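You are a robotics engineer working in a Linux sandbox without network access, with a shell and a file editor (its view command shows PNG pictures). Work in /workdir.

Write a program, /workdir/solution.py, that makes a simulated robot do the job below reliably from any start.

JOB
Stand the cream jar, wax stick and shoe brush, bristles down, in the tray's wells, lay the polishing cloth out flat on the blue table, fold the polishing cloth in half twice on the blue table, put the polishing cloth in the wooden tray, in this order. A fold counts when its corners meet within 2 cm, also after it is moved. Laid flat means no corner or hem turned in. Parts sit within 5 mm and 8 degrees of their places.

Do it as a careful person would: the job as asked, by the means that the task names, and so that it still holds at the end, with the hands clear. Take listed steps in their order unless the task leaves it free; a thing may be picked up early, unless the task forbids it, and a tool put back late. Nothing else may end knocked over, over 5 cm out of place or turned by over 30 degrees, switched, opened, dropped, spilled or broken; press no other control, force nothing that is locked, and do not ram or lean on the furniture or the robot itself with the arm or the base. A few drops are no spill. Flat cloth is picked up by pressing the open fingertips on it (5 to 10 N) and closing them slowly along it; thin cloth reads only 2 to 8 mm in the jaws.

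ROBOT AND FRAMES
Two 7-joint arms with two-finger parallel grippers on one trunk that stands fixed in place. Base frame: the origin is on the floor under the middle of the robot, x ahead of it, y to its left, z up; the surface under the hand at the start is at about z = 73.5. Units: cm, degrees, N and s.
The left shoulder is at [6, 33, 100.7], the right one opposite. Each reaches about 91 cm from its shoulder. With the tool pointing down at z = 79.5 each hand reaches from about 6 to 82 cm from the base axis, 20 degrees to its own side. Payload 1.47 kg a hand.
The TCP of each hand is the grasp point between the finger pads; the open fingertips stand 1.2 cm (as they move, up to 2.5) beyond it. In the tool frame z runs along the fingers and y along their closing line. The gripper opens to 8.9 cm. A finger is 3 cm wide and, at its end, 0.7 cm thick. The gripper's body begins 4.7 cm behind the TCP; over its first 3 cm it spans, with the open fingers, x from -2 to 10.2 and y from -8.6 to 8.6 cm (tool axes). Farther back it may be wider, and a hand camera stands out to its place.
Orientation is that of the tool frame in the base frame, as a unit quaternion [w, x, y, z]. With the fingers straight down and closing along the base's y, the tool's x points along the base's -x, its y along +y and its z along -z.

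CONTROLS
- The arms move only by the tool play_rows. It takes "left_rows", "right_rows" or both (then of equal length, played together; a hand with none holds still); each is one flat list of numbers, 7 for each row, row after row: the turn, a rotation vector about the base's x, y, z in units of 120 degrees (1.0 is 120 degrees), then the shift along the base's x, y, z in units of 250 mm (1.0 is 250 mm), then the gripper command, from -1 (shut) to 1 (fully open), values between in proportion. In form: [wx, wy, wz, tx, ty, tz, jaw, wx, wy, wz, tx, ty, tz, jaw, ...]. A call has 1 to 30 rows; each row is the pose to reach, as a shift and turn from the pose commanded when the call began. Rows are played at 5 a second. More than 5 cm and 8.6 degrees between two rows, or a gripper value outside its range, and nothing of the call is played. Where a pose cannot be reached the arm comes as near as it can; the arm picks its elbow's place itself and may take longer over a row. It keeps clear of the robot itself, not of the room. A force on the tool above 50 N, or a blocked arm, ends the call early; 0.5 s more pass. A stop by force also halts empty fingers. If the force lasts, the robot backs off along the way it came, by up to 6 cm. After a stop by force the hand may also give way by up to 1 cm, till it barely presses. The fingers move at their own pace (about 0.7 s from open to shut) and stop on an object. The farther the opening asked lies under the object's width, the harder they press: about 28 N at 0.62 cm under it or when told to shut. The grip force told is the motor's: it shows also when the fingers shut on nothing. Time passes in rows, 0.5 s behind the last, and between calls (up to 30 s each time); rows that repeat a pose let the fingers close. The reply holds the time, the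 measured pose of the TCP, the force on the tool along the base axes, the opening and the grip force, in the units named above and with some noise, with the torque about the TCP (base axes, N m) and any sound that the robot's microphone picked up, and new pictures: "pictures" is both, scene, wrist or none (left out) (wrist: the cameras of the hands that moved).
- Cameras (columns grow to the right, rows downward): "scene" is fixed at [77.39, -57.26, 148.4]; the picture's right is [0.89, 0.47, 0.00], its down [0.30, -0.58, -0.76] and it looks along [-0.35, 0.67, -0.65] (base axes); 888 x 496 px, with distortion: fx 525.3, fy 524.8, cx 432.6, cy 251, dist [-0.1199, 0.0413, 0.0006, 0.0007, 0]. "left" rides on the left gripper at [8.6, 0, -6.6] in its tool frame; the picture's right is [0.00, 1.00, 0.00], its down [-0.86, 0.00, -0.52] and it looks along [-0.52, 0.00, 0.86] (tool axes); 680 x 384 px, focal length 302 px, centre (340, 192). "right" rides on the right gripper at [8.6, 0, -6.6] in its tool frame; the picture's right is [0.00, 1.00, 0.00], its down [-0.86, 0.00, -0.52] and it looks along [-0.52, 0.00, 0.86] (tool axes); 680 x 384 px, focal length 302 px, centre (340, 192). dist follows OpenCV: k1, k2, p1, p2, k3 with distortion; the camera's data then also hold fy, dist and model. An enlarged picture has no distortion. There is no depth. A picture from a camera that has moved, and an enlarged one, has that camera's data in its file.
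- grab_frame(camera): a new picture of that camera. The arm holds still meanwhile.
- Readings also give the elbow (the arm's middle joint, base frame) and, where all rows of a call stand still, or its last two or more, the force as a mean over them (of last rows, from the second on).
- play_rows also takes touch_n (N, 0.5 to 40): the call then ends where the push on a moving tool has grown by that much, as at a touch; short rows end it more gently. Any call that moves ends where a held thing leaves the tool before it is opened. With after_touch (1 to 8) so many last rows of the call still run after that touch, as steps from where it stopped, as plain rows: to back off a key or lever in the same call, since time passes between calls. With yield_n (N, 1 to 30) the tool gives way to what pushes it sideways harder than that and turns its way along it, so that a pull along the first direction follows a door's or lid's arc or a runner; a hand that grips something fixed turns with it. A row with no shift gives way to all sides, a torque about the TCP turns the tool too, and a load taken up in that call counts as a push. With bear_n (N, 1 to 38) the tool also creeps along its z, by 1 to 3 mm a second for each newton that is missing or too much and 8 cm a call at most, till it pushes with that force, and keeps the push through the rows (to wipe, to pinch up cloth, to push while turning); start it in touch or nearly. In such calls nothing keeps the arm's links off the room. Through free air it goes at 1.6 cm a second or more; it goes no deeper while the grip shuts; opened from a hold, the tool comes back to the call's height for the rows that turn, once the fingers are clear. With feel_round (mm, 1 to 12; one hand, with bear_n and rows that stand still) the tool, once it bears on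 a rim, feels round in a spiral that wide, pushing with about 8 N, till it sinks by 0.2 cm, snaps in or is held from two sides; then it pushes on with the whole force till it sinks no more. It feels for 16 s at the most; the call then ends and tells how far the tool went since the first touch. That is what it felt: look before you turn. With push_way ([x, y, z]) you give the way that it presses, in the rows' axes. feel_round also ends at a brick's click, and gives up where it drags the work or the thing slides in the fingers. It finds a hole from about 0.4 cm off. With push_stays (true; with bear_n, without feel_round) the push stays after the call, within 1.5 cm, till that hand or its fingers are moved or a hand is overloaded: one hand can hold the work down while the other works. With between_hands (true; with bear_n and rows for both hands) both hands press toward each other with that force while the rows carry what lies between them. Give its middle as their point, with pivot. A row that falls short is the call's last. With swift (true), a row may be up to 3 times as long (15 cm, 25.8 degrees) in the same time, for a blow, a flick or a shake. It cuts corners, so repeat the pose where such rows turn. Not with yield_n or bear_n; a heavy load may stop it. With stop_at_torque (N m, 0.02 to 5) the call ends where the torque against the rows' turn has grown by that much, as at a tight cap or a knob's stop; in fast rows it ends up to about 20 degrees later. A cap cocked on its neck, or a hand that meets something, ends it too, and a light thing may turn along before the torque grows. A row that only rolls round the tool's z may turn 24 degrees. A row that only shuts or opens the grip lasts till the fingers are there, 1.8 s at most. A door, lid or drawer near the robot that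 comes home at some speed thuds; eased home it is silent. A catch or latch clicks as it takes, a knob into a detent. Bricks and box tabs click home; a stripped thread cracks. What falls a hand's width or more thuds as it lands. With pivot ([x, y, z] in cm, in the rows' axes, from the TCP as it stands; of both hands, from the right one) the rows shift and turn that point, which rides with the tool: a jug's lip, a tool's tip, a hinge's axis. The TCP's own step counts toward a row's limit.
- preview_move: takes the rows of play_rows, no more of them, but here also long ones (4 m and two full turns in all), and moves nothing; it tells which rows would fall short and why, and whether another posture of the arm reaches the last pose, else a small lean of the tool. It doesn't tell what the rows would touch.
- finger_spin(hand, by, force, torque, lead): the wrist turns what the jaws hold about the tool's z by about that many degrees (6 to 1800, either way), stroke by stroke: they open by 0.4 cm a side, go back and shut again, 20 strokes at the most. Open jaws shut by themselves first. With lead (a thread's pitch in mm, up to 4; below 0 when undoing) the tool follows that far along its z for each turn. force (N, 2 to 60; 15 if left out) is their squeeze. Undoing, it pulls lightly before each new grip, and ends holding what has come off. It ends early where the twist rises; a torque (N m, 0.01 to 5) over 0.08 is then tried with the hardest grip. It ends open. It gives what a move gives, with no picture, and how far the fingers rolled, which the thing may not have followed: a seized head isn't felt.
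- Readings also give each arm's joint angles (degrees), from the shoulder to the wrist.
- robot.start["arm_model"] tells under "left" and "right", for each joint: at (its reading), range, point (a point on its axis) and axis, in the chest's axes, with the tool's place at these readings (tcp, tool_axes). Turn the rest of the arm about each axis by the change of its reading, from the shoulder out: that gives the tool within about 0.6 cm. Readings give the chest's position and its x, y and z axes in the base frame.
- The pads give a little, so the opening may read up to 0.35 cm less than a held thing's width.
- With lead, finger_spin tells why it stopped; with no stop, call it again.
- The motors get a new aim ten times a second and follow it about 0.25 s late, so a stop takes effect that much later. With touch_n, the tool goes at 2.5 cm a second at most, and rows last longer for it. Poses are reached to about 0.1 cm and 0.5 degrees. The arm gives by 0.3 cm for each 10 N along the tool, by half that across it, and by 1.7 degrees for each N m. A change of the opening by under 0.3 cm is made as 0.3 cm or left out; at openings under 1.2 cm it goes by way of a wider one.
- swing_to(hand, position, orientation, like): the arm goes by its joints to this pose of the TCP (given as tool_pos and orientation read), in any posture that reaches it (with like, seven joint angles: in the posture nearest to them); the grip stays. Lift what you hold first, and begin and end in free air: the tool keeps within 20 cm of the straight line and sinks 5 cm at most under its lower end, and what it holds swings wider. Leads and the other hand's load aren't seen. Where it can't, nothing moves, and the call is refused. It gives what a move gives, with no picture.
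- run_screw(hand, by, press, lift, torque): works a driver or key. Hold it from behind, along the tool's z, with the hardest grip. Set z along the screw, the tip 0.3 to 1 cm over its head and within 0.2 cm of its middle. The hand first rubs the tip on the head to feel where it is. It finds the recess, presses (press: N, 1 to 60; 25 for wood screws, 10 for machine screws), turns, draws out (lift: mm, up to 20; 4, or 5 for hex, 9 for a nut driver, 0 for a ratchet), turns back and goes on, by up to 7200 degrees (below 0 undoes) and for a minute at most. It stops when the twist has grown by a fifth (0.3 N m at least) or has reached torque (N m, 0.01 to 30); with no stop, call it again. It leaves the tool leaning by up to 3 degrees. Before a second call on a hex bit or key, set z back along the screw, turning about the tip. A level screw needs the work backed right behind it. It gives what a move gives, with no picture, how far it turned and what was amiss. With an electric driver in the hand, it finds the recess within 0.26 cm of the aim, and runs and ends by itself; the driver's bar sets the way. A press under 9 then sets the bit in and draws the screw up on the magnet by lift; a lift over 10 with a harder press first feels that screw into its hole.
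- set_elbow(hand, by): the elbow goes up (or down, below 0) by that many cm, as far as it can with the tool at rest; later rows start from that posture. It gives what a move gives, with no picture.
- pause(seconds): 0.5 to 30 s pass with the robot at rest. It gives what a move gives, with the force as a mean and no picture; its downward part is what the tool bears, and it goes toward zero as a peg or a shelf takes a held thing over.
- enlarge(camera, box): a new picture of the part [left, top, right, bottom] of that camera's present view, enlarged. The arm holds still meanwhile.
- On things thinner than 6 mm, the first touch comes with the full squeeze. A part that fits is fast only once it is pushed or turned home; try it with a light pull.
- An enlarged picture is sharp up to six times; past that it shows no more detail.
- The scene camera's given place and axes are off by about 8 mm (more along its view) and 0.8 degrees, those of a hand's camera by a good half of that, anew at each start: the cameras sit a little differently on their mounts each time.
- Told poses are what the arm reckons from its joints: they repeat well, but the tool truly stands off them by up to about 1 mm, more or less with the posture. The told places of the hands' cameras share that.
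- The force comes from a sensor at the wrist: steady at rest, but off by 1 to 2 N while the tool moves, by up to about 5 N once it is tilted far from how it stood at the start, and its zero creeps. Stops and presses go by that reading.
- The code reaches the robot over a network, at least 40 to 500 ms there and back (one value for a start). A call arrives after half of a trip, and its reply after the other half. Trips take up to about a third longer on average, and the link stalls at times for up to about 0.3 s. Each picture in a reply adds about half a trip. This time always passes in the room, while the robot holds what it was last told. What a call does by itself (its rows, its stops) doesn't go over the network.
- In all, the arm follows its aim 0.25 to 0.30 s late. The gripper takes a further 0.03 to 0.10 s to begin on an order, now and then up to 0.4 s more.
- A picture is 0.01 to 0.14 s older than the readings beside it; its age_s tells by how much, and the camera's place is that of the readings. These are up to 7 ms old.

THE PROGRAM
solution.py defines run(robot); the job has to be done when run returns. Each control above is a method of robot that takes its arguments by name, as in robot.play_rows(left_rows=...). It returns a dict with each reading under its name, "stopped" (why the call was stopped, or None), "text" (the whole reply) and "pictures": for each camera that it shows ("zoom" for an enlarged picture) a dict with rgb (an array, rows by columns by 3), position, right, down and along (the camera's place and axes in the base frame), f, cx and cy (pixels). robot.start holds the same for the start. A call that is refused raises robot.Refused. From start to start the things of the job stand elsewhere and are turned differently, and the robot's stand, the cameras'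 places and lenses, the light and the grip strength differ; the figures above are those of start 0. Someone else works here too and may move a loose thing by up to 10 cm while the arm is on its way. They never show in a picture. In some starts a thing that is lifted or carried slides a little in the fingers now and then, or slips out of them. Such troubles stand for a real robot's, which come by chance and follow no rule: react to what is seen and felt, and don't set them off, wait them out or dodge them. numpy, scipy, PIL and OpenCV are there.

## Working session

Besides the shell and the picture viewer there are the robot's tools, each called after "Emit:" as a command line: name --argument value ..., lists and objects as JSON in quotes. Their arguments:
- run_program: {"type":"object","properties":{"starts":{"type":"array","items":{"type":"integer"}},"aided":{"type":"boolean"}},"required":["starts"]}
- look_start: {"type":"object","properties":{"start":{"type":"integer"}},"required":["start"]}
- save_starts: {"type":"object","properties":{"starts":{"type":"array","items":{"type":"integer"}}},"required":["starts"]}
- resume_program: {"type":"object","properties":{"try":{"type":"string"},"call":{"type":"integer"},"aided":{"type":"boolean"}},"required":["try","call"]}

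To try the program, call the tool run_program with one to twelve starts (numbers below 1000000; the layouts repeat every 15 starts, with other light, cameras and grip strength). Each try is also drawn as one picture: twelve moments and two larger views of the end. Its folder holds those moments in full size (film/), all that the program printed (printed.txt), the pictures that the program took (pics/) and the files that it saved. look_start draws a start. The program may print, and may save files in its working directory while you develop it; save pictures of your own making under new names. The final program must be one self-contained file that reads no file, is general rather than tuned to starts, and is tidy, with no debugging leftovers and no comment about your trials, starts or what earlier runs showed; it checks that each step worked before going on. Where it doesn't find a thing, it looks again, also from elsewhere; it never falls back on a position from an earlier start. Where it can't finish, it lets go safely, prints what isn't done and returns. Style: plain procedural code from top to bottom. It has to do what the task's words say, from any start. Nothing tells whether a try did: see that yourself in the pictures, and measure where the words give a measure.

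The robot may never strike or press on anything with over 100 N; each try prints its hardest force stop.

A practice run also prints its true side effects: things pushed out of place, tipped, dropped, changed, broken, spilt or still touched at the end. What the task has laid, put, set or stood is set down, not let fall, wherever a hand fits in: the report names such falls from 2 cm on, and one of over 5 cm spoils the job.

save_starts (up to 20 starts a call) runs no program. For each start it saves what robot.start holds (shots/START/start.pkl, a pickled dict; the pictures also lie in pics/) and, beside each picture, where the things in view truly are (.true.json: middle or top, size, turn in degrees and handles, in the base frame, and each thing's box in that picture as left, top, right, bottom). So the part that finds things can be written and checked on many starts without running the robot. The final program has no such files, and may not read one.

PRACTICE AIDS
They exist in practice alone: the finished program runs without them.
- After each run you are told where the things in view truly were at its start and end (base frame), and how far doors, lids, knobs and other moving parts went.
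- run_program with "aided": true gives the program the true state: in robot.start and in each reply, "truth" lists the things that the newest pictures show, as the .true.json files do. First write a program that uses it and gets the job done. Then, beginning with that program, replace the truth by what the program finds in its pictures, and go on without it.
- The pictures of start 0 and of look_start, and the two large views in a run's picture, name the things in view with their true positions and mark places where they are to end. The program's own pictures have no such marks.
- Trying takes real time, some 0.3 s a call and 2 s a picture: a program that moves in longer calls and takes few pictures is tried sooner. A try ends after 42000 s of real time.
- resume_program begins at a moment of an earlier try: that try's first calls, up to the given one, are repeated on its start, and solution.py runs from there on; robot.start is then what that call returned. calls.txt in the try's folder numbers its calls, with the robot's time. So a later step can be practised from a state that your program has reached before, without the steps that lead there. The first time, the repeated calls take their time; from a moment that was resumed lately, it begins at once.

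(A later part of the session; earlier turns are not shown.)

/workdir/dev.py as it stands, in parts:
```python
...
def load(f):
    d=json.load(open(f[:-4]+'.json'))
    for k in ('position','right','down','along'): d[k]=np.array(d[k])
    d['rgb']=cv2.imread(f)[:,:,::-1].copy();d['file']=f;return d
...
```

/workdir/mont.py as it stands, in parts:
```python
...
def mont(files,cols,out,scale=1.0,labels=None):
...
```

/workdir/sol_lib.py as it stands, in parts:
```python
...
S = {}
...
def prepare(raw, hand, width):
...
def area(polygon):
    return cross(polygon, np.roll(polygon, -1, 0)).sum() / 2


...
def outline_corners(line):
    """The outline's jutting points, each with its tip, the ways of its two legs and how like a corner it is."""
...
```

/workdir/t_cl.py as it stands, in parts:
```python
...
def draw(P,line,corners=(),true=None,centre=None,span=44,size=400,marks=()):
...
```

View /workdir/runs/009_start3/film.png

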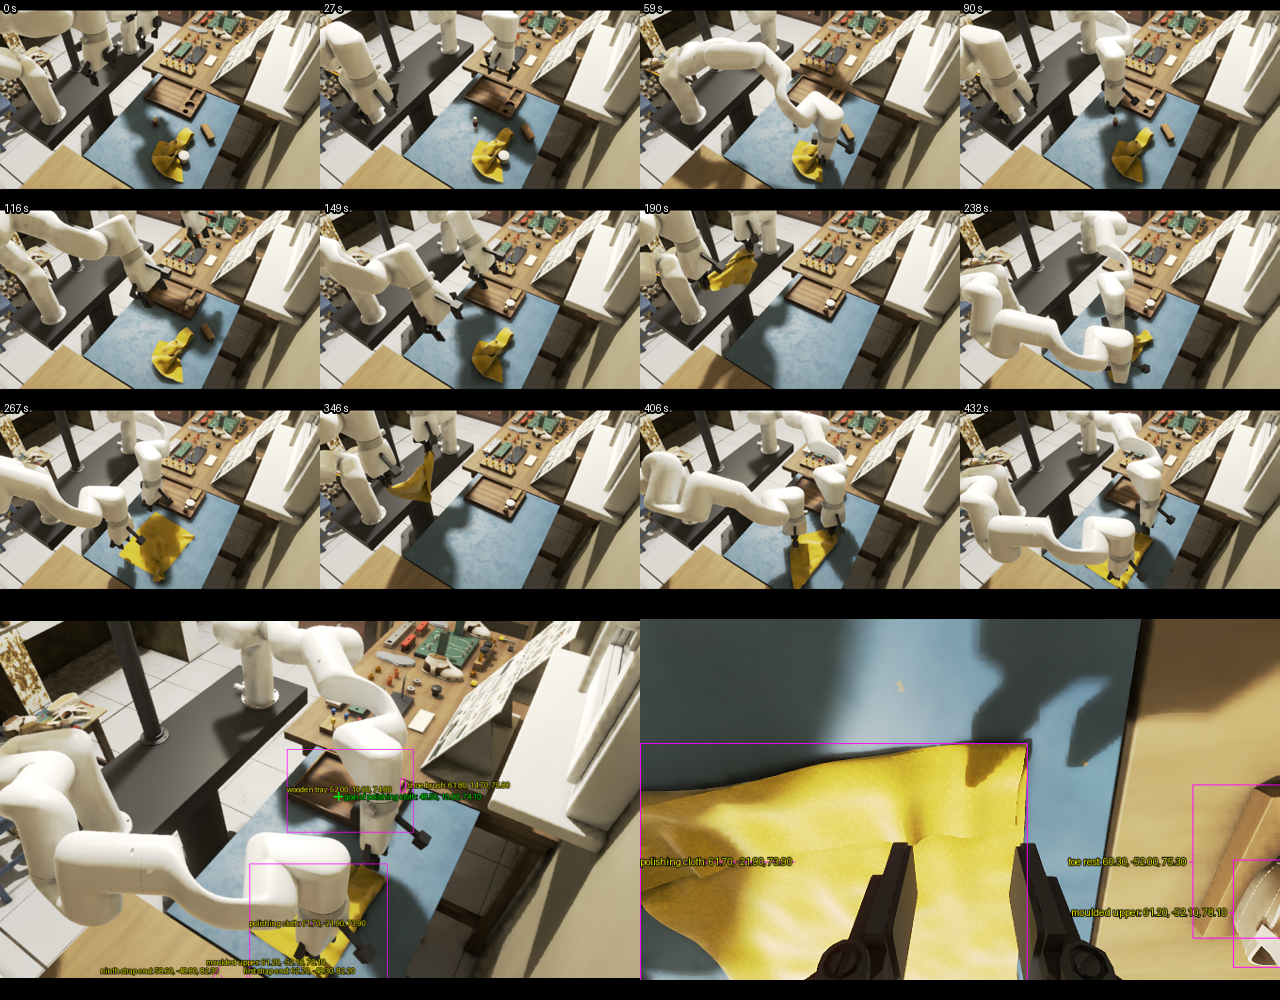

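```bash
cd /workdir && awk '/LOOK/{f=1} f' runs/009_start3/log.txt | sed 's/array//g' | cut -c1-330; ls runs/009_start3 runs/009_start3/pics | head -80; cat mont.py t_cl.py
```

```text
[150/121 #77] LOOK ([[65.7, -7.0, 73.6], [68.6, -16.2, 73.6], [76.6, -29.5, 73.9], [58.4, -17.3, 73.7]], 0.3, 78.8)
[150/121 #77] square [22.28 22.11  5.81 14.9 ] 248.46 [81, 122, 67, 97]
[150/121 #77] choose (np.float64(1.4940240587429012), {'left': (([67.63, -9.1 , 76.09]), -13.045889210473803, ([ 9.74, -2.26])), 'right': (([ 73.6 , -27.62,  75.92]), 30.62364849288508, ([0., 0.]))})
[161/144 #81] touched (([ 0.01, -0.05,  0.72]), ([0. , 0.3, 1.3])) (([ 0.05, -0.04,  0.24]), ([ 0.3, -0.7,  0.7]))
[180/231 #82] closed (0.65, 12.0, ([-1.1,  0.1,  6.4])) (0.28, 10.6, ([-0.4, -0.8,  3.7]))
[181/238 #83] lifted (0.4, 27.6, ([ 0.2, -0.3,  0.3])) (0.28, 10.9, ([ 0.2, -0.3,  0. ])) ([[65.9, -8.5, 74.9], [69.4, -16.0, 73.6], [75.6, -27.8, 73.8], [57.9, -17.8, 73.7]], 0.28, 78.3)
[186/263 #84] snap hung ([[27.1, -9.4, 105.8], [30.9, -13.8, 93.2], [30.9, -31.4, 105.3], [23.3, -18.0, 89.8]], 0.21, 108.1) (([ 28.97, -11.23, 108.97]), 0.4, ([0., 0., 0.])) (([ 29.04, -30.69, 108.91]), 0.28, ([ 0.1, -0.4,  0.1]))
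[190/282 #85] snap taut ([[26.7, -6.7, 104.1], [30.2, -14.2, 93.5], [30.9, -34.4, 106.0], [22.5, -15.2, 94.1]], 0.24, 108.0) (([ 29.  ,  -8.56, 108.93]), 0.4, ([-0.1, -1.5, -0.1])) (([ 29.04, -33.29, 108.94]), 0.28, ([ 0.1,  1.3, -0.5]))
[196/314 #86] snap laid ([[66.0, -8.1, 73.6], [58.1, -12.5, 73.6], [69.8, -34.0, 73.6], [52.9, -14.7, 73.8]], 0.37, 77.1) (([68.15, -8.91, 77.45]), 0.4, ([-1.6, -0.4,  5.9])) (([ 67.92, -33.06,  76.98]), 0.28, ([0.2, 0.6, 0.2]))
[207/350 #94] LOOK ([[65.6, -8.4, 73.8], [58.1, -12.5, 73.6], [69.6, -35.7, 73.6], [52.8, -14.3, 73.7]], 0.4, 77.4)
[207/350 #94] square [27.36 27.2   5.62 16.8 ] 339.61 [96, 100, 87, 93]
[207/350 #94] choose (np.float64(5.704603756549714), {'left': (([ 55.55, -16.26,  75.92]), 52.82013297116363, ([0., 0.])), 'right': (([ 67.75, -32.78,  75.92]), 27.160319371152013, ([0., 0.]))})
[219/364 #98] touched (([-0.05, -0.03,  0.24]), ([0.1, 0.1, 0.8])) (([0.05, 0.05, 0.23]), ([ 0. , -0.3,  1.2]))
[238/429 #99] closed (0.25, 27.6, ([-0.2,  0.2,  3.5])) (0.33, 5.1, ([-1. , -0.6,  4. ]))
[239/434 #100] lifted (0.25, 27.8, ([ 0.6, -0.1, -0.1])) (0.33, 4.7, ([ 0. , -0.2, -0.1])) ([[66.0, -8.3, 73.6], [58.2, -13.9, 74.1], [68.9, -33.8, 73.7], [54.6, -15.5, 73.6]], 0.36, 77.1)
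[244/453 #101] snap hung ([[32.7, -8.0, 83.4], [35.1, -34.4, 84.0], [29.4, -32.4, 105.0], [28.7, -9.6, 104.9]], 0.23, 107.9) (([ 28.96, -10.67, 108.93]), 0.25, ([ 0.2,  0. , -0.1])) (([ 28.92, -31.25, 108.98]), 0.33, ([ 0.1, -0.7, -0.1]))
[246/461 #102] snap taut ([[31.0, -7.4, 83.5], [32.2, -34.9, 83.6], [29.8, -33.3, 104.7], [28.7, -9.0, 104.8]], 0.22, 107.7) (([ 28.95, -10.  , 108.87]), 0.25, ([-0.1, -2.5, -0.2])) (([ 28.99, -31.91, 108.96]), 0.33, ([ 0.2,  1.6, -0.3]))
[253/490 #103] snap laid ([[48.8, -3.8, 74.1], [47.3, -33.1, 74.1], [68.4, -33.5, 73.8], [68.0, -8.9, 73.8]], 0.69, 76.0) (([ 67.97, -10.28,  76.96]), 0.25, ([-0.2,  0. ,  0.2])) (([ 68.01, -31.66,  77.  ]), 0.28, ([ 0.2, -0.5,  0.5]))
[264/521 #111] LOOK ([[48.6, -3.8, 74.2], [47.3, -33.1, 74.1], [65.9, -35.0, 73.6], [67.0, -6.9, 73.8]], 0.73, 76.2)
[264/521 #111] choose (np.float64(15.146652803498263), {'left': (([48.74, -7.43, 75.92]), -8.94935774403433, ([ 0., -0.])), 'right': (([ 48.83, -30.16,  75.92]), -0.3243534816794529, ([ 0., -0.]))})
[275/534 #115] touched (([0.04, 0.02, 0.25]), ([ 0.5, -0.2,  0.6])) (([-0.  ,  0.06,  0.22]), ([ 0.1, -0.5,  1.2]))
[284/565 #116] closed (0.0, 22.6, ([ 0.4, -0.3,  3.3])) (0.28, 10.2, ([-0.5,  0.6,  4. ]))
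[286/570 #117] lifted (0.0, 22.3, ([0.2, 0.2, 0.1])) (0.28, 9.6, ([ 0.1, -0.3,  0. ])) ([[47.0, -5.1, 73.8], [47.2, -31.2, 73.7], [65.8, -35.0, 73.6], [65.8, -6.7, 73.9]], 0.7, 76.1)
[309/632 #127] LOOK ([[52.2, -29.8, 73.8], [71.2, -22.8, 74.8], [54.1, -30.8, 73.7], [49.9, -17.4, 73.7]], 0.39, 77.3)
[309/632 #127] choose (np.float64(4.703942477210093), {'left': (([ 50.42, -15.74,  75.92]), 45.42992871428751, ([0., 0.])), 'right': (([ 72.82, -21.39,  75.92]), 69.68626277309875, ([0., 0.]))})
[321/652 #131] touched (([ 0.04, -0.04,  0.38]), ([0.2, 0.3, 0.7])) (([0.05, 0.03, 0.9 ]), ([ 0.1, -0.3,  1.4]))
[340/728 #132] closed (0.25, 28.3, ([ 0.7, -0.5,  3.2])) (0.93, 28.2, ([ 0.2, -0.1,  0.8]))
[341/734 #133] lifted (0.25, 27.6, ([-0.1, -0.1,  0.1])) (0.88, 27.8, ([ 0.3, -0.5,  0.1])) ([[52.5, -29.6, 74.1], [71.8, -23.0, 77.7], [54.3, -30.7, 73.9], [50.2, -18.0, 74.4]], 0.36, 77.7)
[346/760 #134] snap hung ([[23.9, -18.6, 87.4], [27.2, -31.8, 108.6], [34.0, -19.2, 87.0], [26.9, -9.3, 106.8]], 0.21, 108.7) (([ 29.  ,  -9.4 , 108.89]), 0.25, ([ 0.2, -0.1, -0.2])) (([ 28.96, -32.45, 108.9 ]), 0.88, ([ 0.5, -0.3,  0.1]))
[355/801 #136] snap taut ([[28.8, -20.6, 90.1], [27.3, -38.5, 108.7], [32.2, -25.5, 99.4], [26.9, -2.3, 106.8]], 0.18, 108.7) (([ 28.99,  -2.6 , 108.92]), 0.25, ([ 0.4, -3. , -0.3])) (([ 29.07, -39.16, 109.  ]), 0.88, ([0.4, 2.6, 0.1]))
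[362/826 #137] snap laid ([[53.2, -20.2, 73.8], [66.2, -38.4, 76.6], [62.0, -24.4, 73.6], [65.9, -2.7, 74.8]], 0.4, 76.6) (([67.94, -2.96, 76.95]), 0.25, ([-0.2, -2.8,  0.2])) (([ 67.98, -39.01,  76.9 ]), 0.88, ([0.1, 2. , 0.2]))
[374/859 #145] LOOK ([[52.6, -18.3, 73.9], [67.7, -39.7, 74.5], [61.7, -23.2, 73.6], [66.7, -4.1, 74.2]], 0.47, 75.6)
[374/859 #145] square [26.56 32.89  6.83 23.19] 411.2 [45, 95, 89, 95]
[374/859 #145] choose (np.float64(3.778990455285675), {'left': (([68.78, -6.18, 76.09]), -44.18400813719066, ([ 7.17, -6.97])), 'right': (([ 56.18, -17.89,  75.92]), -55.514833911285464, ([ 0., -0.]))})
[387/874 #149] touched (([ 0.04, -0.01,  0.38]), ([ 0. , -0.1,  0.6])) (([-0.02,  0.02,  0.23]), ([ 0.2, -0.6,  1. ]))
[406/925 #150] closed (0.2, 28.0, ([-0.1,  0.4,  3.4])) (0.28, 14.8, ([ 0.1, -0.6,  3.9]))
[408/929 #151] lifted (0.2, 28.1, ([ 0. , -0.3,  0.1])) (0.25, 14.3, ([0. , 0. , 0.3])) ([[54.5, -17.0, 73.7], [67.8, -39.7, 74.5], [61.6, -23.2, 73.6], [66.3, -3.8, 76.0]], 0.45, 77.3)
[413/950 #152] snap hung ([[27.2, -30.0, 105.0], [29.3, -34.6, 83.9], [36.4, -16.3, 85.9], [25.3, -12.1, 107.9]], 0.22, 107.9) (([ 29.02, -12.33, 108.96]), 0.2, ([ 0.2, -0.2, -0.3])) (([ 28.92, -29.6 , 108.9 ]), 0.25, ([ 0.2, -0.4,  0.1]))
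[417/971 #153] snap taut ([[27.2, -33.4, 105.0], [31.0, -35.3, 83.3], [36.9, -13.3, 86.3], [25.2, -8.8, 107.8]], 0.22, 107.9) (([ 28.99,  -8.89, 108.97]), 0.2, ([ 0.5, -2.2, -0.1])) (([ 28.98, -32.9 , 108.9 ]), 0.25, ([0. , 1.9, 0.2]))
[424/996 #154] snap laid ([[66.1, -34.0, 74.0], [47.4, -35.2, 73.8], [50.2, -13.2, 73.6], [64.3, -9.1, 75.2]], 0.67, 76.1) (([67.96, -9.13, 76.89]), 0.2, ([ 0. , -0.2, -0.3])) (([ 67.96, -32.74,  76.96]), 0.25, ([-0.1, -0.3,  0.3]))
runs/009_start3:
calls.txt
d077_spread.pkl
d094_spread.pkl
d111_spread.pkl
d127_spread.pkl
d145_spread.pkl
film
film.png
log.txt
pics
printed.txt
solution.py
state.pkl

runs/009_start3/pics:
000_left.json
000_left.png
000_right.json
000_right.png
000_scene.json
000_scene.png
005_left.json
005_left.png
006_right.json
006_right.png
015_left.json
015_left.png
017_left.json
017_left.png
021_right.json
021_right.png
024_right.json
024_right.png
026_left.json
026_left.png
027_right.json
027_right.png
031_right.json
031_right.png
033_right.json
033_right.png
037_right.json
037_right.png
041_right.json
041_right.png
048_right.json
048_right.png
051_left.json
051_left.png
052_right.json
052_right.png
056_left.json
056_left.png
058_left.json
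058_left.png
062_left.json
062_left.png
066_left.json
066_left.png
072_left.json
072_left.png
075_left.json
075_left.png
076_right.json
076_right.png
080_left.json
080_left.png
082_left.json
082_left.png
086_left.json
086_left.png
089_left.json
089_left.png
095_left.json
095_left.png
098_left.json
098_left.png
099_right.json
099_right.png
import sys,cv2,numpy as np
def mont(files,cols,out,scale=1.0,labels=None):
    ims=[cv2.imread(f) if isinstance(f,str) else f for f in files]
    ims=[cv2.resize(i,None,fx=scale,fy=scale,interpolation=cv2.INTER_AREA) for i in ims]
    h=max(i.shape[0] for i in ims); w=max(i.shape[1] for i in ims)
    rows=(len(ims)+cols-1)//cols
    M=np.zeros((rows*h,cols*w,3),np.uint8)
    for k,i in enumerate(ims):
        r,c=divmod(k,cols); M[r*h:r*h+i.shape[0],c*w:c*w+i.shape[1]]=i
        l=labels[k] if labels else (files[k][-28:] if isinstance(files[k],str) else str(k))
        cv2.putText(M,l,(c*w+3,r*h+14),0,0.45,(0,0,0),3);cv2.putText(M,l,(c*w+3,r*h+14),0,0.45,(0,255,0),1)
    cv2.imwrite(out,M)
if __name__=='__main__':
    mont(sys.argv[4:],int(sys.argv[2]),sys.argv[1],float(sys.argv[3]))
from t_ov import *
import glob,sys,re
def draw(P,line,corners=(),true=None,centre=None,span=44,size=400,marks=()):
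    c=np.array(centre if centre is not None else (line.min(0)+line.max(0))/2);k=size/span
    g=map_points(c-span/2,c+span/2-1e-6,1/k,0.2)[::-1,::-1]
    im=sample(P[0]['rgb'],project(P[0],g))[:,:,::-1].astype('u1').copy()
    px=lambda p:tuple(np.round([(c[1]+span/2-p[1])*k-1,(c[0]+span/2-p[0])*k-1]).astype(int))
    if line is not None: cv2.polylines(im,[np.array([px(p) for p in line])],True,(0,0,255),1)
    for q in corners:
        cv2.circle(im,px(q['tip']),3,(255,0,0),-1);cv2.putText(im,'%.0f:%.1f'%(q['angle'],q['likeness']),px(q['tip']),0,0.4,(255,255,255),1)
    for i,t in enumerate(true or []): cv2.circle(im,px(t),6,(0,200,0) if t[2]<74.3 else (255,0,255),1)
    for m in marks: cv2.drawMarker(im,px(m),(0,0,0),0,10,2)
    return im
if __name__=='__main__':
  ims=[];lab=[]
  for run in sorted(glob.glob('runs/00[78]_*'))[:12]:
    run=run[5:];state(run);T=dev.truth(int(run.split('start')[1]))
    fs=sorted(glob.glob(f'runs/{run}/pics/*_[lr]*.png'))[-2:][::-1];P=[pic(run,f.split('/')[-1][:-4],8.89) for f in fs]
    line=cloth_outline(P);ims.append(draw(P,line,outline_corners(line),T['polishing cloth']['own_corners'],span=34,size=380));lab.append(run)
  mont(ims,4,'tmp/a.png',1,lab)
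```

```bash
cd /workdir && cat t_ov.py dev.py && cat > t_d.py <<'E'
from t_cl import *
import pickle
def loadd(f):
    d=pickle.load(open(f,'rb')); S.update(d['S'])
    P=[prepare({'rgb':p['rgb'],'f':p['f'],'cx':p['centre'][0]+.5,'cy':p['centre'][1]+.5,'position':p['told_place'],'right':p['told_axes'][0],'down':p['told_axes'][1],'along':p['told_axes'][2]},p['hand'],p['width']) for p in d['pictures']]
    return d,P
if __name__=='__main__':
    ims=[];lab=[]
    for run in sys.argv[1:]:
        for f in sorted(glob.glob(f'runs/{run}/d*.pkl')):
            d,P=loadd(f); line=d.get('line')
            if line is None: continue
            ims.append(draw(P,line,outline_corners(line),d['truth'][0] if d.get('truth') else None,span=48,size=330,marks=[g[0] for g in (d.get('grasps') or {}).values()])); lab.append(f[9:-4]+' %.0f %s'%(area(line),d['truth'][1] if d.get('truth') else ''))
    mont(ims,5,'tmp/a.png',1,lab)
E
python3 t_d.py 009_start3 009_start0 009_start14 009_start8 009_start12
```

```text
import sol_lib as L, dev, time, numpy as np, cv2, pickle, json
from sol_lib import *
from mont import mont
L.note=lambda *a:print('  ',*a)
def state(run):
    S.update(pickle.load(open(f'runs/{run}/state.pkl','rb')))
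def pic(run,name,w):
    return prepare(dev.load(f'runs/{run}/pics/{name}.png'),'left' if 'left' in name else 'right',w)
def crop(p,P,pts,span=9,size=500):
    u=project(p,P);sc=size/(span*p['f']/length(p['told_place']-P))
    im=cv2.warpAffine(p['rgb'][:,:,::-1],np.array([[sc,0,size/2-sc*u[0]],[0,sc,size/2-sc*u[1]]]),(size,size),flags=cv2.INTER_CUBIC)
    im=(255*(im/255.)**0.65).astype('u1')
    for v in project(p,pts): cv2.circle(im,tuple(np.round((v-u)*sc+size/2).astype(int)),1,(0,255,0),-1)
    return im
if __name__=='__main__':
  ims=[]
  for run,name,w,n,xy,yaw,z in [('007_start0','044_left',4.3,'cream jar',(70.6,8.4),0,0),('007_start0','104_left',3.4,'shoe brush',(71.1,24.0),90,0),('007_start0','038_left',6.8,'wax stick',(76.1,22.1),0,0),('007_start0','111_left',3.4,'wax stick',(76.1,22.1),0,0),('007_start0','040_left',6.8,'shoe brush',(71.0,24.0),90,0),('007_start0','100_left',5.8,'shoe brush',(71.0,24.0),90,0)]:
    state(run);p=pic(run,name,w);f=(np.array([*xy,73.5+z]),about(UP,yaw))
    ims.append(crop(p,middle_of(n,f),silhouette(p,placed(THINGS[n]['hull'],f))[0],span=11 if 'brush' in n else 8))
  mont(ims,3,'tmp/a.png')
import json,cv2,numpy as np,glob,pickle
np.set_printoptions(precision=2,suppress=True,linewidth=200)
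def load(f):
    d=json.load(open(f[:-4]+'.json'))
    for k in ('position','right','down','along'): d[k]=np.array(d[k])
    d['rgb']=cv2.imread(f)[:,:,::-1].copy();d['file']=f;return d
def truth(layout):
    T={}
    for c in ['scene','right','left']:
        for t in json.load(open(f'shots/{layout%15}/pics/000_{c}.true.json'))['things']:
            T.setdefault(t['name'],t)
    return T
def ray(p,u):
    u=np.array([[u]],float)
    if 'dist' in p: x,y=cv2.undistortPoints(u,np.array([[p['f'],0,p['cx']],[0,p['fy'],p['cy']],[0,0,1]]),np.array(p['dist'],float))[0,0]
    else: x,y=(u[0,0]-[p['cx'],p['cy']])/p['f']
    d=p['right']*x+p['down']*y+p['along'];return d/np.linalg.norm(d)
def tri(obs):
    A=0;b=0
    for p,u in obs:
        d=ray(p,u);M=np.eye(3)-np.outer(d,d);A=A+M;b=b+M@p['position']
    return np.linalg.solve(A,b)
def onz(p,u,z):
    d=ray(p,u);return p['position']+d*(z-p['position'][2])/d[2]
```

View /workdir/tmp/a.png

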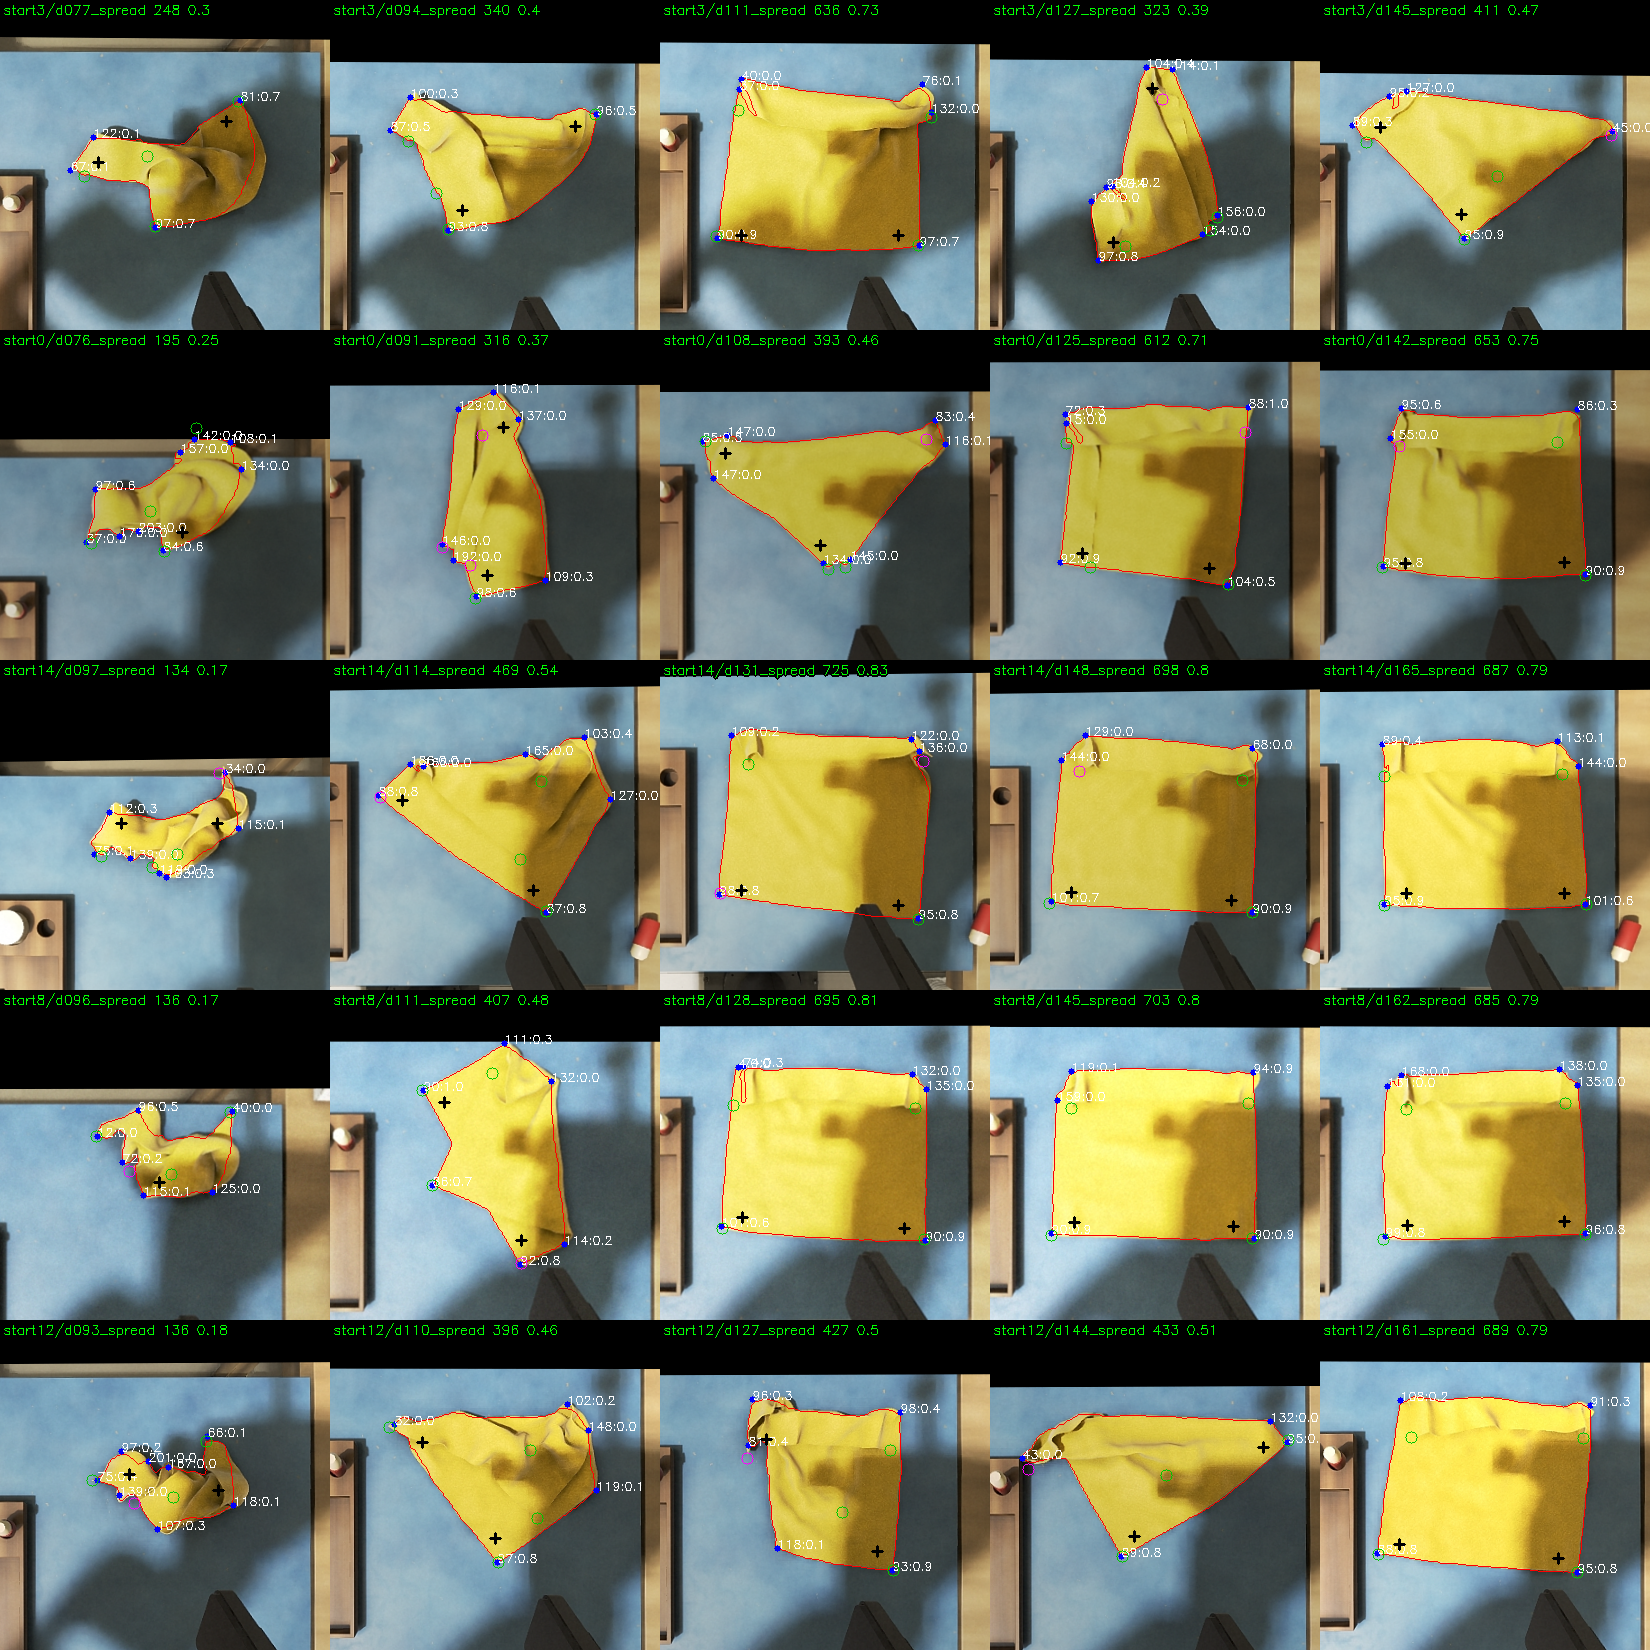

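```bash
cd /workdir && for r in 0 14 8 12; do echo == $r; grep -E "touched|closed|\!\!" runs/009_start$r/log.txt | sed 's/array//g; s/[()]//g' | cut -c1-170 | grep -v touched; done; sed -n 1,200p runs/009_start14/log.txt | sed 's/array//g; s/np.float64//g' | awk '/LOOK/{exit} {print}' | cut -c1-260 | tail -50
```

```text
== 0
[167/156 #81] closed 0.27, 10.6, [-1.1,  0. ,  4.7]
[212/287 #96] closed 0.2, 27.4, [ 0.5, -0.2,  3.6] 0.27, 13.7, [0.4, 0.4, 2.9]
[265/467 #113] closed 0.43, 4.3, [ 0.2, -0.4,  3.1] 0.23, 28.0, [0.3, 0.5, 3.2]
[307/584 #130] closed 0.23, 27.9, [0.3, 0.8, 3.8] 0.23, 23.9, [-0.1, -0.3,  3.5]
[354/710 #147] closed 0.39, 7.8, [ 0. , -8.3,  0.5] 0.31, 12.0, [-0.5,  8.5,  2.8]
== 14
[114/78 #48]    !! stopped in row 12 left hand: the held thing left the tool; the commanded pose is now the measured one
[249/263 #102] closed 0.32, 4.9, [-0.2, -0.9,  3.7] 0.64, 7.4, [-0.7,  1.5,  2.9]
[312/468 #119] closed 0.44, 7.1, [-4.6, -6.2,  3.9] 0.6, 5.6, [4.1, 6.9, 1. ]
[368/627 #136] closed 0.52, 5.2, [-0.9, -6.6,  3.1] 0.44, 4.8, [0.7, 6.8, 1.1]
[418/768 #153] closed 0.36, 9.3, [-0.8, -9. ,  1.4] 0.68, 6.0, [0. , 9. , 2.2]
[468/916 #170] closed 0.64, 4.1, [-0.2, -6. ,  1.9] 0.52, 6.0, [-1.4,  7.1,  4.2]
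== 8
[205/202 #101] closed 0.35, 6.9, [-0.9, -0.9,  4. ]
[250/327 #116] closed 0.26, 28.2, [-5.5, -3.4,  4.3] 0.38, 8.5, [6.2, 3. , 2.5]
[296/465 #133] closed 0.48, 6.8, [-0.4, -8.2,  1.3] 0.64, 7.1, [0.2, 8.3, 3.4]
[341/587 #150] closed 0.38, 7.2, [-0.2, -7.8,  0.9] 0.45, 6.1, [0.2, 7.7, 2.5]
[392/725 #167] closed 0.0, 22.8, [-0.2, -0.5,  2.7] 0.32, 3.1, [0.2, 0.1, 4.2]
== 12
[62/36 #30]    !! stopped in row 1 left hand: the held thing left the tool; the commanded pose is now the measured one
[197/221 #98] closed 0.32, 7.3, [0.3, 0.5, 1.4] 0.92, 28.2, [-0.9, -0.5,  3.8]
[249/424 #115] closed 0.32, 28.1, [-3.9, -1.6,  4.7] 0.24, 22.7, [4.8, 2.3, 1.4]
[300/608 #132] closed 0.55, 3.2, [-0.3,  1. ,  4.6] 0.16, 27.7, [-0.6, -0.4,  4.1]
[350/748 #149] closed 0.24, 28.5, [ 4.9, -6.5,  0.9] 0.6, 6.3, [-4.6,  5.5,  5.8]
[396/875 #166] closed 0.48, 8.1, [-0.6, -6.8,  1.7] 0.4, 6.2, [0.3, 7.7, 2.5]
[80/51 #32] lower [0. 0.] 0.0 [0.2 0.2 0.5] [-0.03, -0.01, 0.0] 4.4
[85/54 #35] in well cream jar [ 0.07 -0.03  0.  ] 0.88 [61.8, 21.9, 76.1] 0
[90/58 #38] tray [51.97 25.01  0.23] 0.89
[90/58 #38] search wax stick (([66.2 , -4.92]), 0.91) (([66.21, -4.8 ]), 0.91)
[90/60 #38] search shoe brush (([73.42, 25.9 ]), 1.0)
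[90/60 #38] plan wax stick ((0.308641975308642), ('left', ((0.0), 10, 0), 4.6, None))
[99/66 #41] close wax stick [66.15 -4.88 73.46] 0.0 0.93 [66.2, -4.9, 76.4] 50.0
[102/68 #43] close wax stick [66.12 -4.88 73.46] 0.0 0.97 [66.2, -4.9, 76.4] 50.0
[109/72 #45] gripped 2.16 25.1 [-0.2 -0.1  0.1]
[109/73 #46] hold [-0.03  0.    0.  ] 1.0 [66.09 -4.92 76.36] [66.2, -4.9, 76.4] 0
[109/73 #46] carry at 5.8
[114/78 #48]    !! stopped in row 12 (left hand): the held thing left the tool; the commanded pose is now the measured one
[118/82 #51] in well wax stick [-0.04 -0.11  0.  ] 0.05 [41.0, -26.9, 74.6] 90
[123/86 #54] tray [51.97 25.03  0.26] 0.9
[123/86 #54] search wax stick (([ 42.44, -26.89]), 0.33)
[123/87 #54] search shoe brush (([73.47, 25.92]), 0.97)
[123/88 #54] plan wax stick ((2.4882398769489327), ('right', ((75.0), -20, 0), 4.6, None))
[134/95 #57] close wax stick [ 42.55 -27.5   73.46] 0.0 0.1 [41.0, -26.9, 74.6] 69.0
[134/95 #57] search wax stick
[138/99 #60] tray [51.98 25.03  0.19] 0.89
[138/99 #60] search wax stick (([ 42.47, -26.93]), 0.14)
[138/100 #60] search shoe brush (([73.44, 25.93]), 1.0)
[138/101 #60] plan wax stick ((2.4906579849821022), ('right', ((75.0), -20, 0), 4.6, None))
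[149/107 #63] close wax stick [ 42.56 -27.45  73.46] 0.0 0.13 [41.0, -26.9, 74.6] 69.0
[149/107 #63] search wax stick
[153/111 #66] tray [51.96 25.03  0.2 ] 0.89
[153/111 #66] search wax stick (([ 42.46, -26.84]), 0.03)
[153/113 #66] search shoe brush (([73.41, 25.91]), 1.0)
[153/114 #66] plan wax stick ((2.490689066585358), ('right', ((75.0), -20, 0), 4.6, None))
[164/120 #69] close wax stick [ 42.5  -27.47  73.46] 0.0 0.09 [41.0, -26.9, 74.6] 69.0
[164/120 #69] search wax stick
[168/123 #72] tray [51.97 24.99  0.26] 0.9
[168/123 #72] search wax stick (([ 42.49, -26.93]), -0.16)
[168/125 #72] search shoe brush (([73.41, 25.88]), 1.0)
[168/126 #72] plan wax stick ((2.4873823608789487), ('right', ((75.0), -20, 0), 4.6, None))
[179/132 #75] close wax stick [ 42.6  -27.51  73.46] 0.0 0.09 [41.0, -26.9, 74.6] 69.0
[179/132 #75] search wax stick
[183/135 #78] tray [51.98 25.02  0.23] 0.89
[183/135 #78] search wax stick (([ 42.47, -26.88]), -0.29)
[183/137 #78] search shoe brush (([73.44, 25.91]), 1.0)
[183/137 #78] plan shoe brush ((0.0), ('left', ((2.4030436346637085), 0, 0), 5.8, None))
[192/142 #81] close shoe brush [73.36 25.79 73.46] 3.04 1.0 [73.4, 25.8, 75.2] -177.0
[195/144 #83] close shoe brush [73.35 25.8  73.46] 2.9 0.92 [73.4, 25.8, 75.2] -177.0
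[201/148 #85] gripped 3.4 26.1 [ 0.1 -0.1  0.3]
[201/149 #86] hold [-0.02 -0.    0.  ] 0.69 [73.33 25.85 75.21] [73.4, 25.8, 75.3] 0
[201/149 #86] carry at 5.8
[207/155 #89] see_hold same [-0.    0.01  0.  ] 0.81 free [-0.    0.24  0.2 ] -2.04 0.85 TRUE [-0.02  0.1   0.04] 0
[207/155 #89] tray [52.   25.02  0.09] 0.77
[213/160 #91] lower [0. 0.] -0.02 [0.3 0.  0.3] [-0.04, -0.03, 0.01] 3.4
[218/165 #94] in well shoe brush [0.08 0.2  0.  ] 0.86 [61.8, 29.9, 75.8] 0grep: warning: stray \ before !
grep: warning: stray \ before !
grep: warning: stray \ before !
grep: warning: stray \ before !
grep: warning: stray \ before !
grep: warning: stray \ before !
grep: warning: stray \ before !
grep: warning: stray \ before !
```

View /workdir/runs/009_start14/film.png

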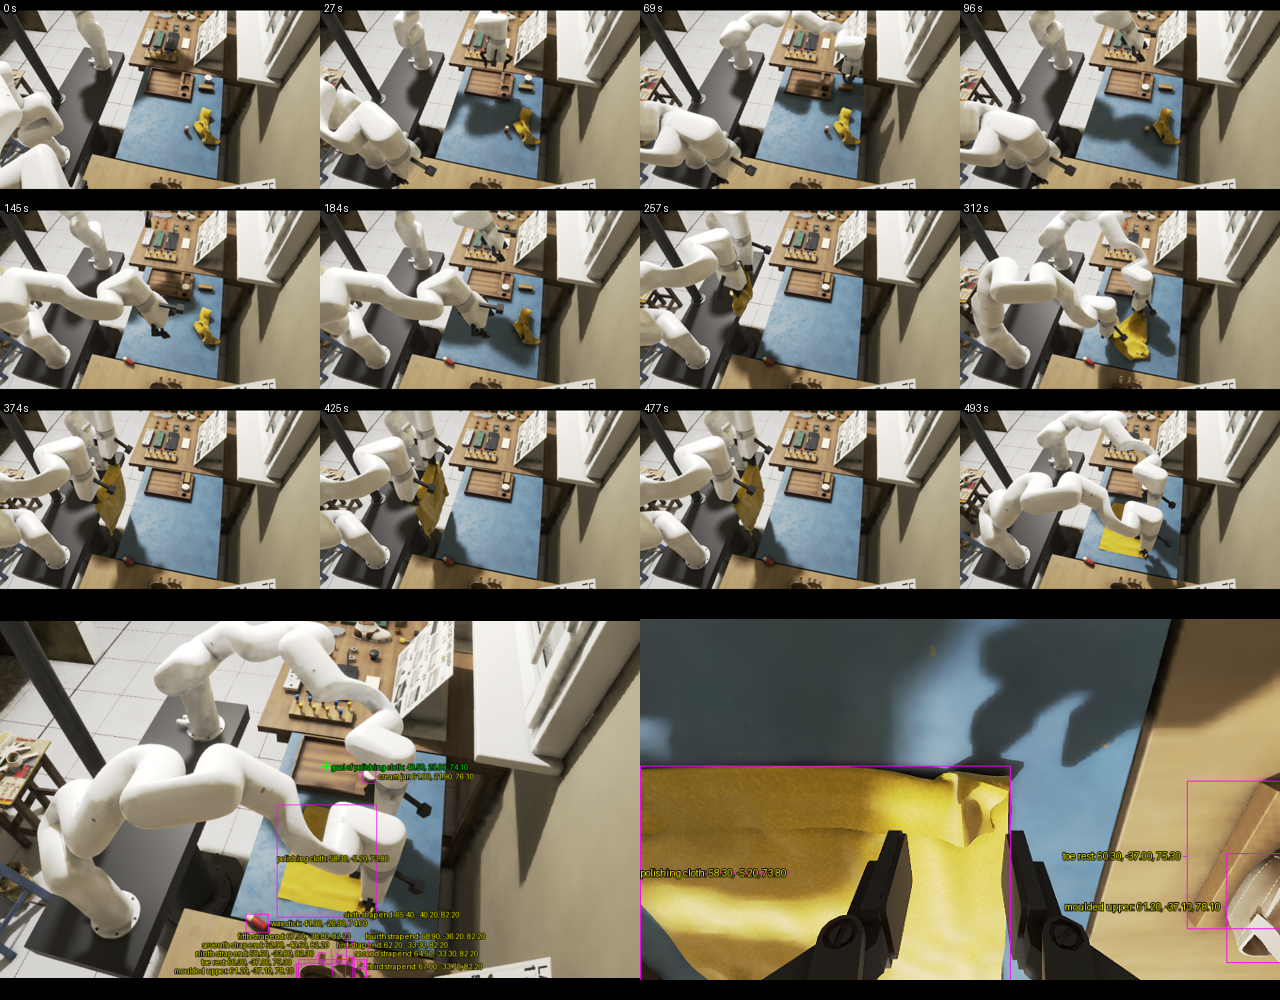

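```bash
cd /workdir && grep -n "grab_frame" runs/009_start8/calls.txt | sed -n 28,48p | cut -c1-120; sed -n 150,156p runs/009_start8/calls.txt | cut -c1-200; grep LOOK runs/009_start8/log.txt | cut -c1-60
```

```text
77:77 150.1 s grab_frame
78:78 150.3 s grab_frame
81:81 157.4 s grab_frame
83:83 159.5 s grab_frame
86:86 164.4 s grab_frame
89:89 170.6 s grab_frame
94:94 179.6 s grab_frame
96:96 184.2 s grab_frame
97:97 184.5 s grab_frame
111:111 227.2 s grab_frame
112:112 227.4 s grab_frame
120:120 256.8 s grab_frame
122:122 258.4 s grab_frame
124:124 265.0 s grab_frame
131:131 275.6 s grab_frame
132:132 275.9 s grab_frame
140:140 302.0 s grab_frame
142:142 303.8 s grab_frame
144:144 310.4 s grab_frame
151:151 320.7 s grab_frame
152:152 321.0 s grab_frame
150 320.5 s play_rows
151 320.7 s grab_frame
152 321.0 s grab_frame
153 323.7 s play_rows
154 326.7 s play_rows
155 329.4 s play_rows
156 332.1 s play_rows
[184/141 #96] LOOK ([[79.1, -4.2, 73.8], [73.7, -15.1, 73.6]
[227/276 #111] LOOK ([[56.0, 0.4, 73.6], [44.7, -12.5, 74.9]
[275/418 #128] LOOK ([[45.8, -25.0, 73.6], [64.9, -23.6, 74.
[320/542 #145] LOOK ([[65.7, -23.9, 73.8], [46.2, -24.5, 74.
[366/675 #162] LOOK ([[46.7, -26.8, 73.8], [65.7, -23.9, 73.
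```

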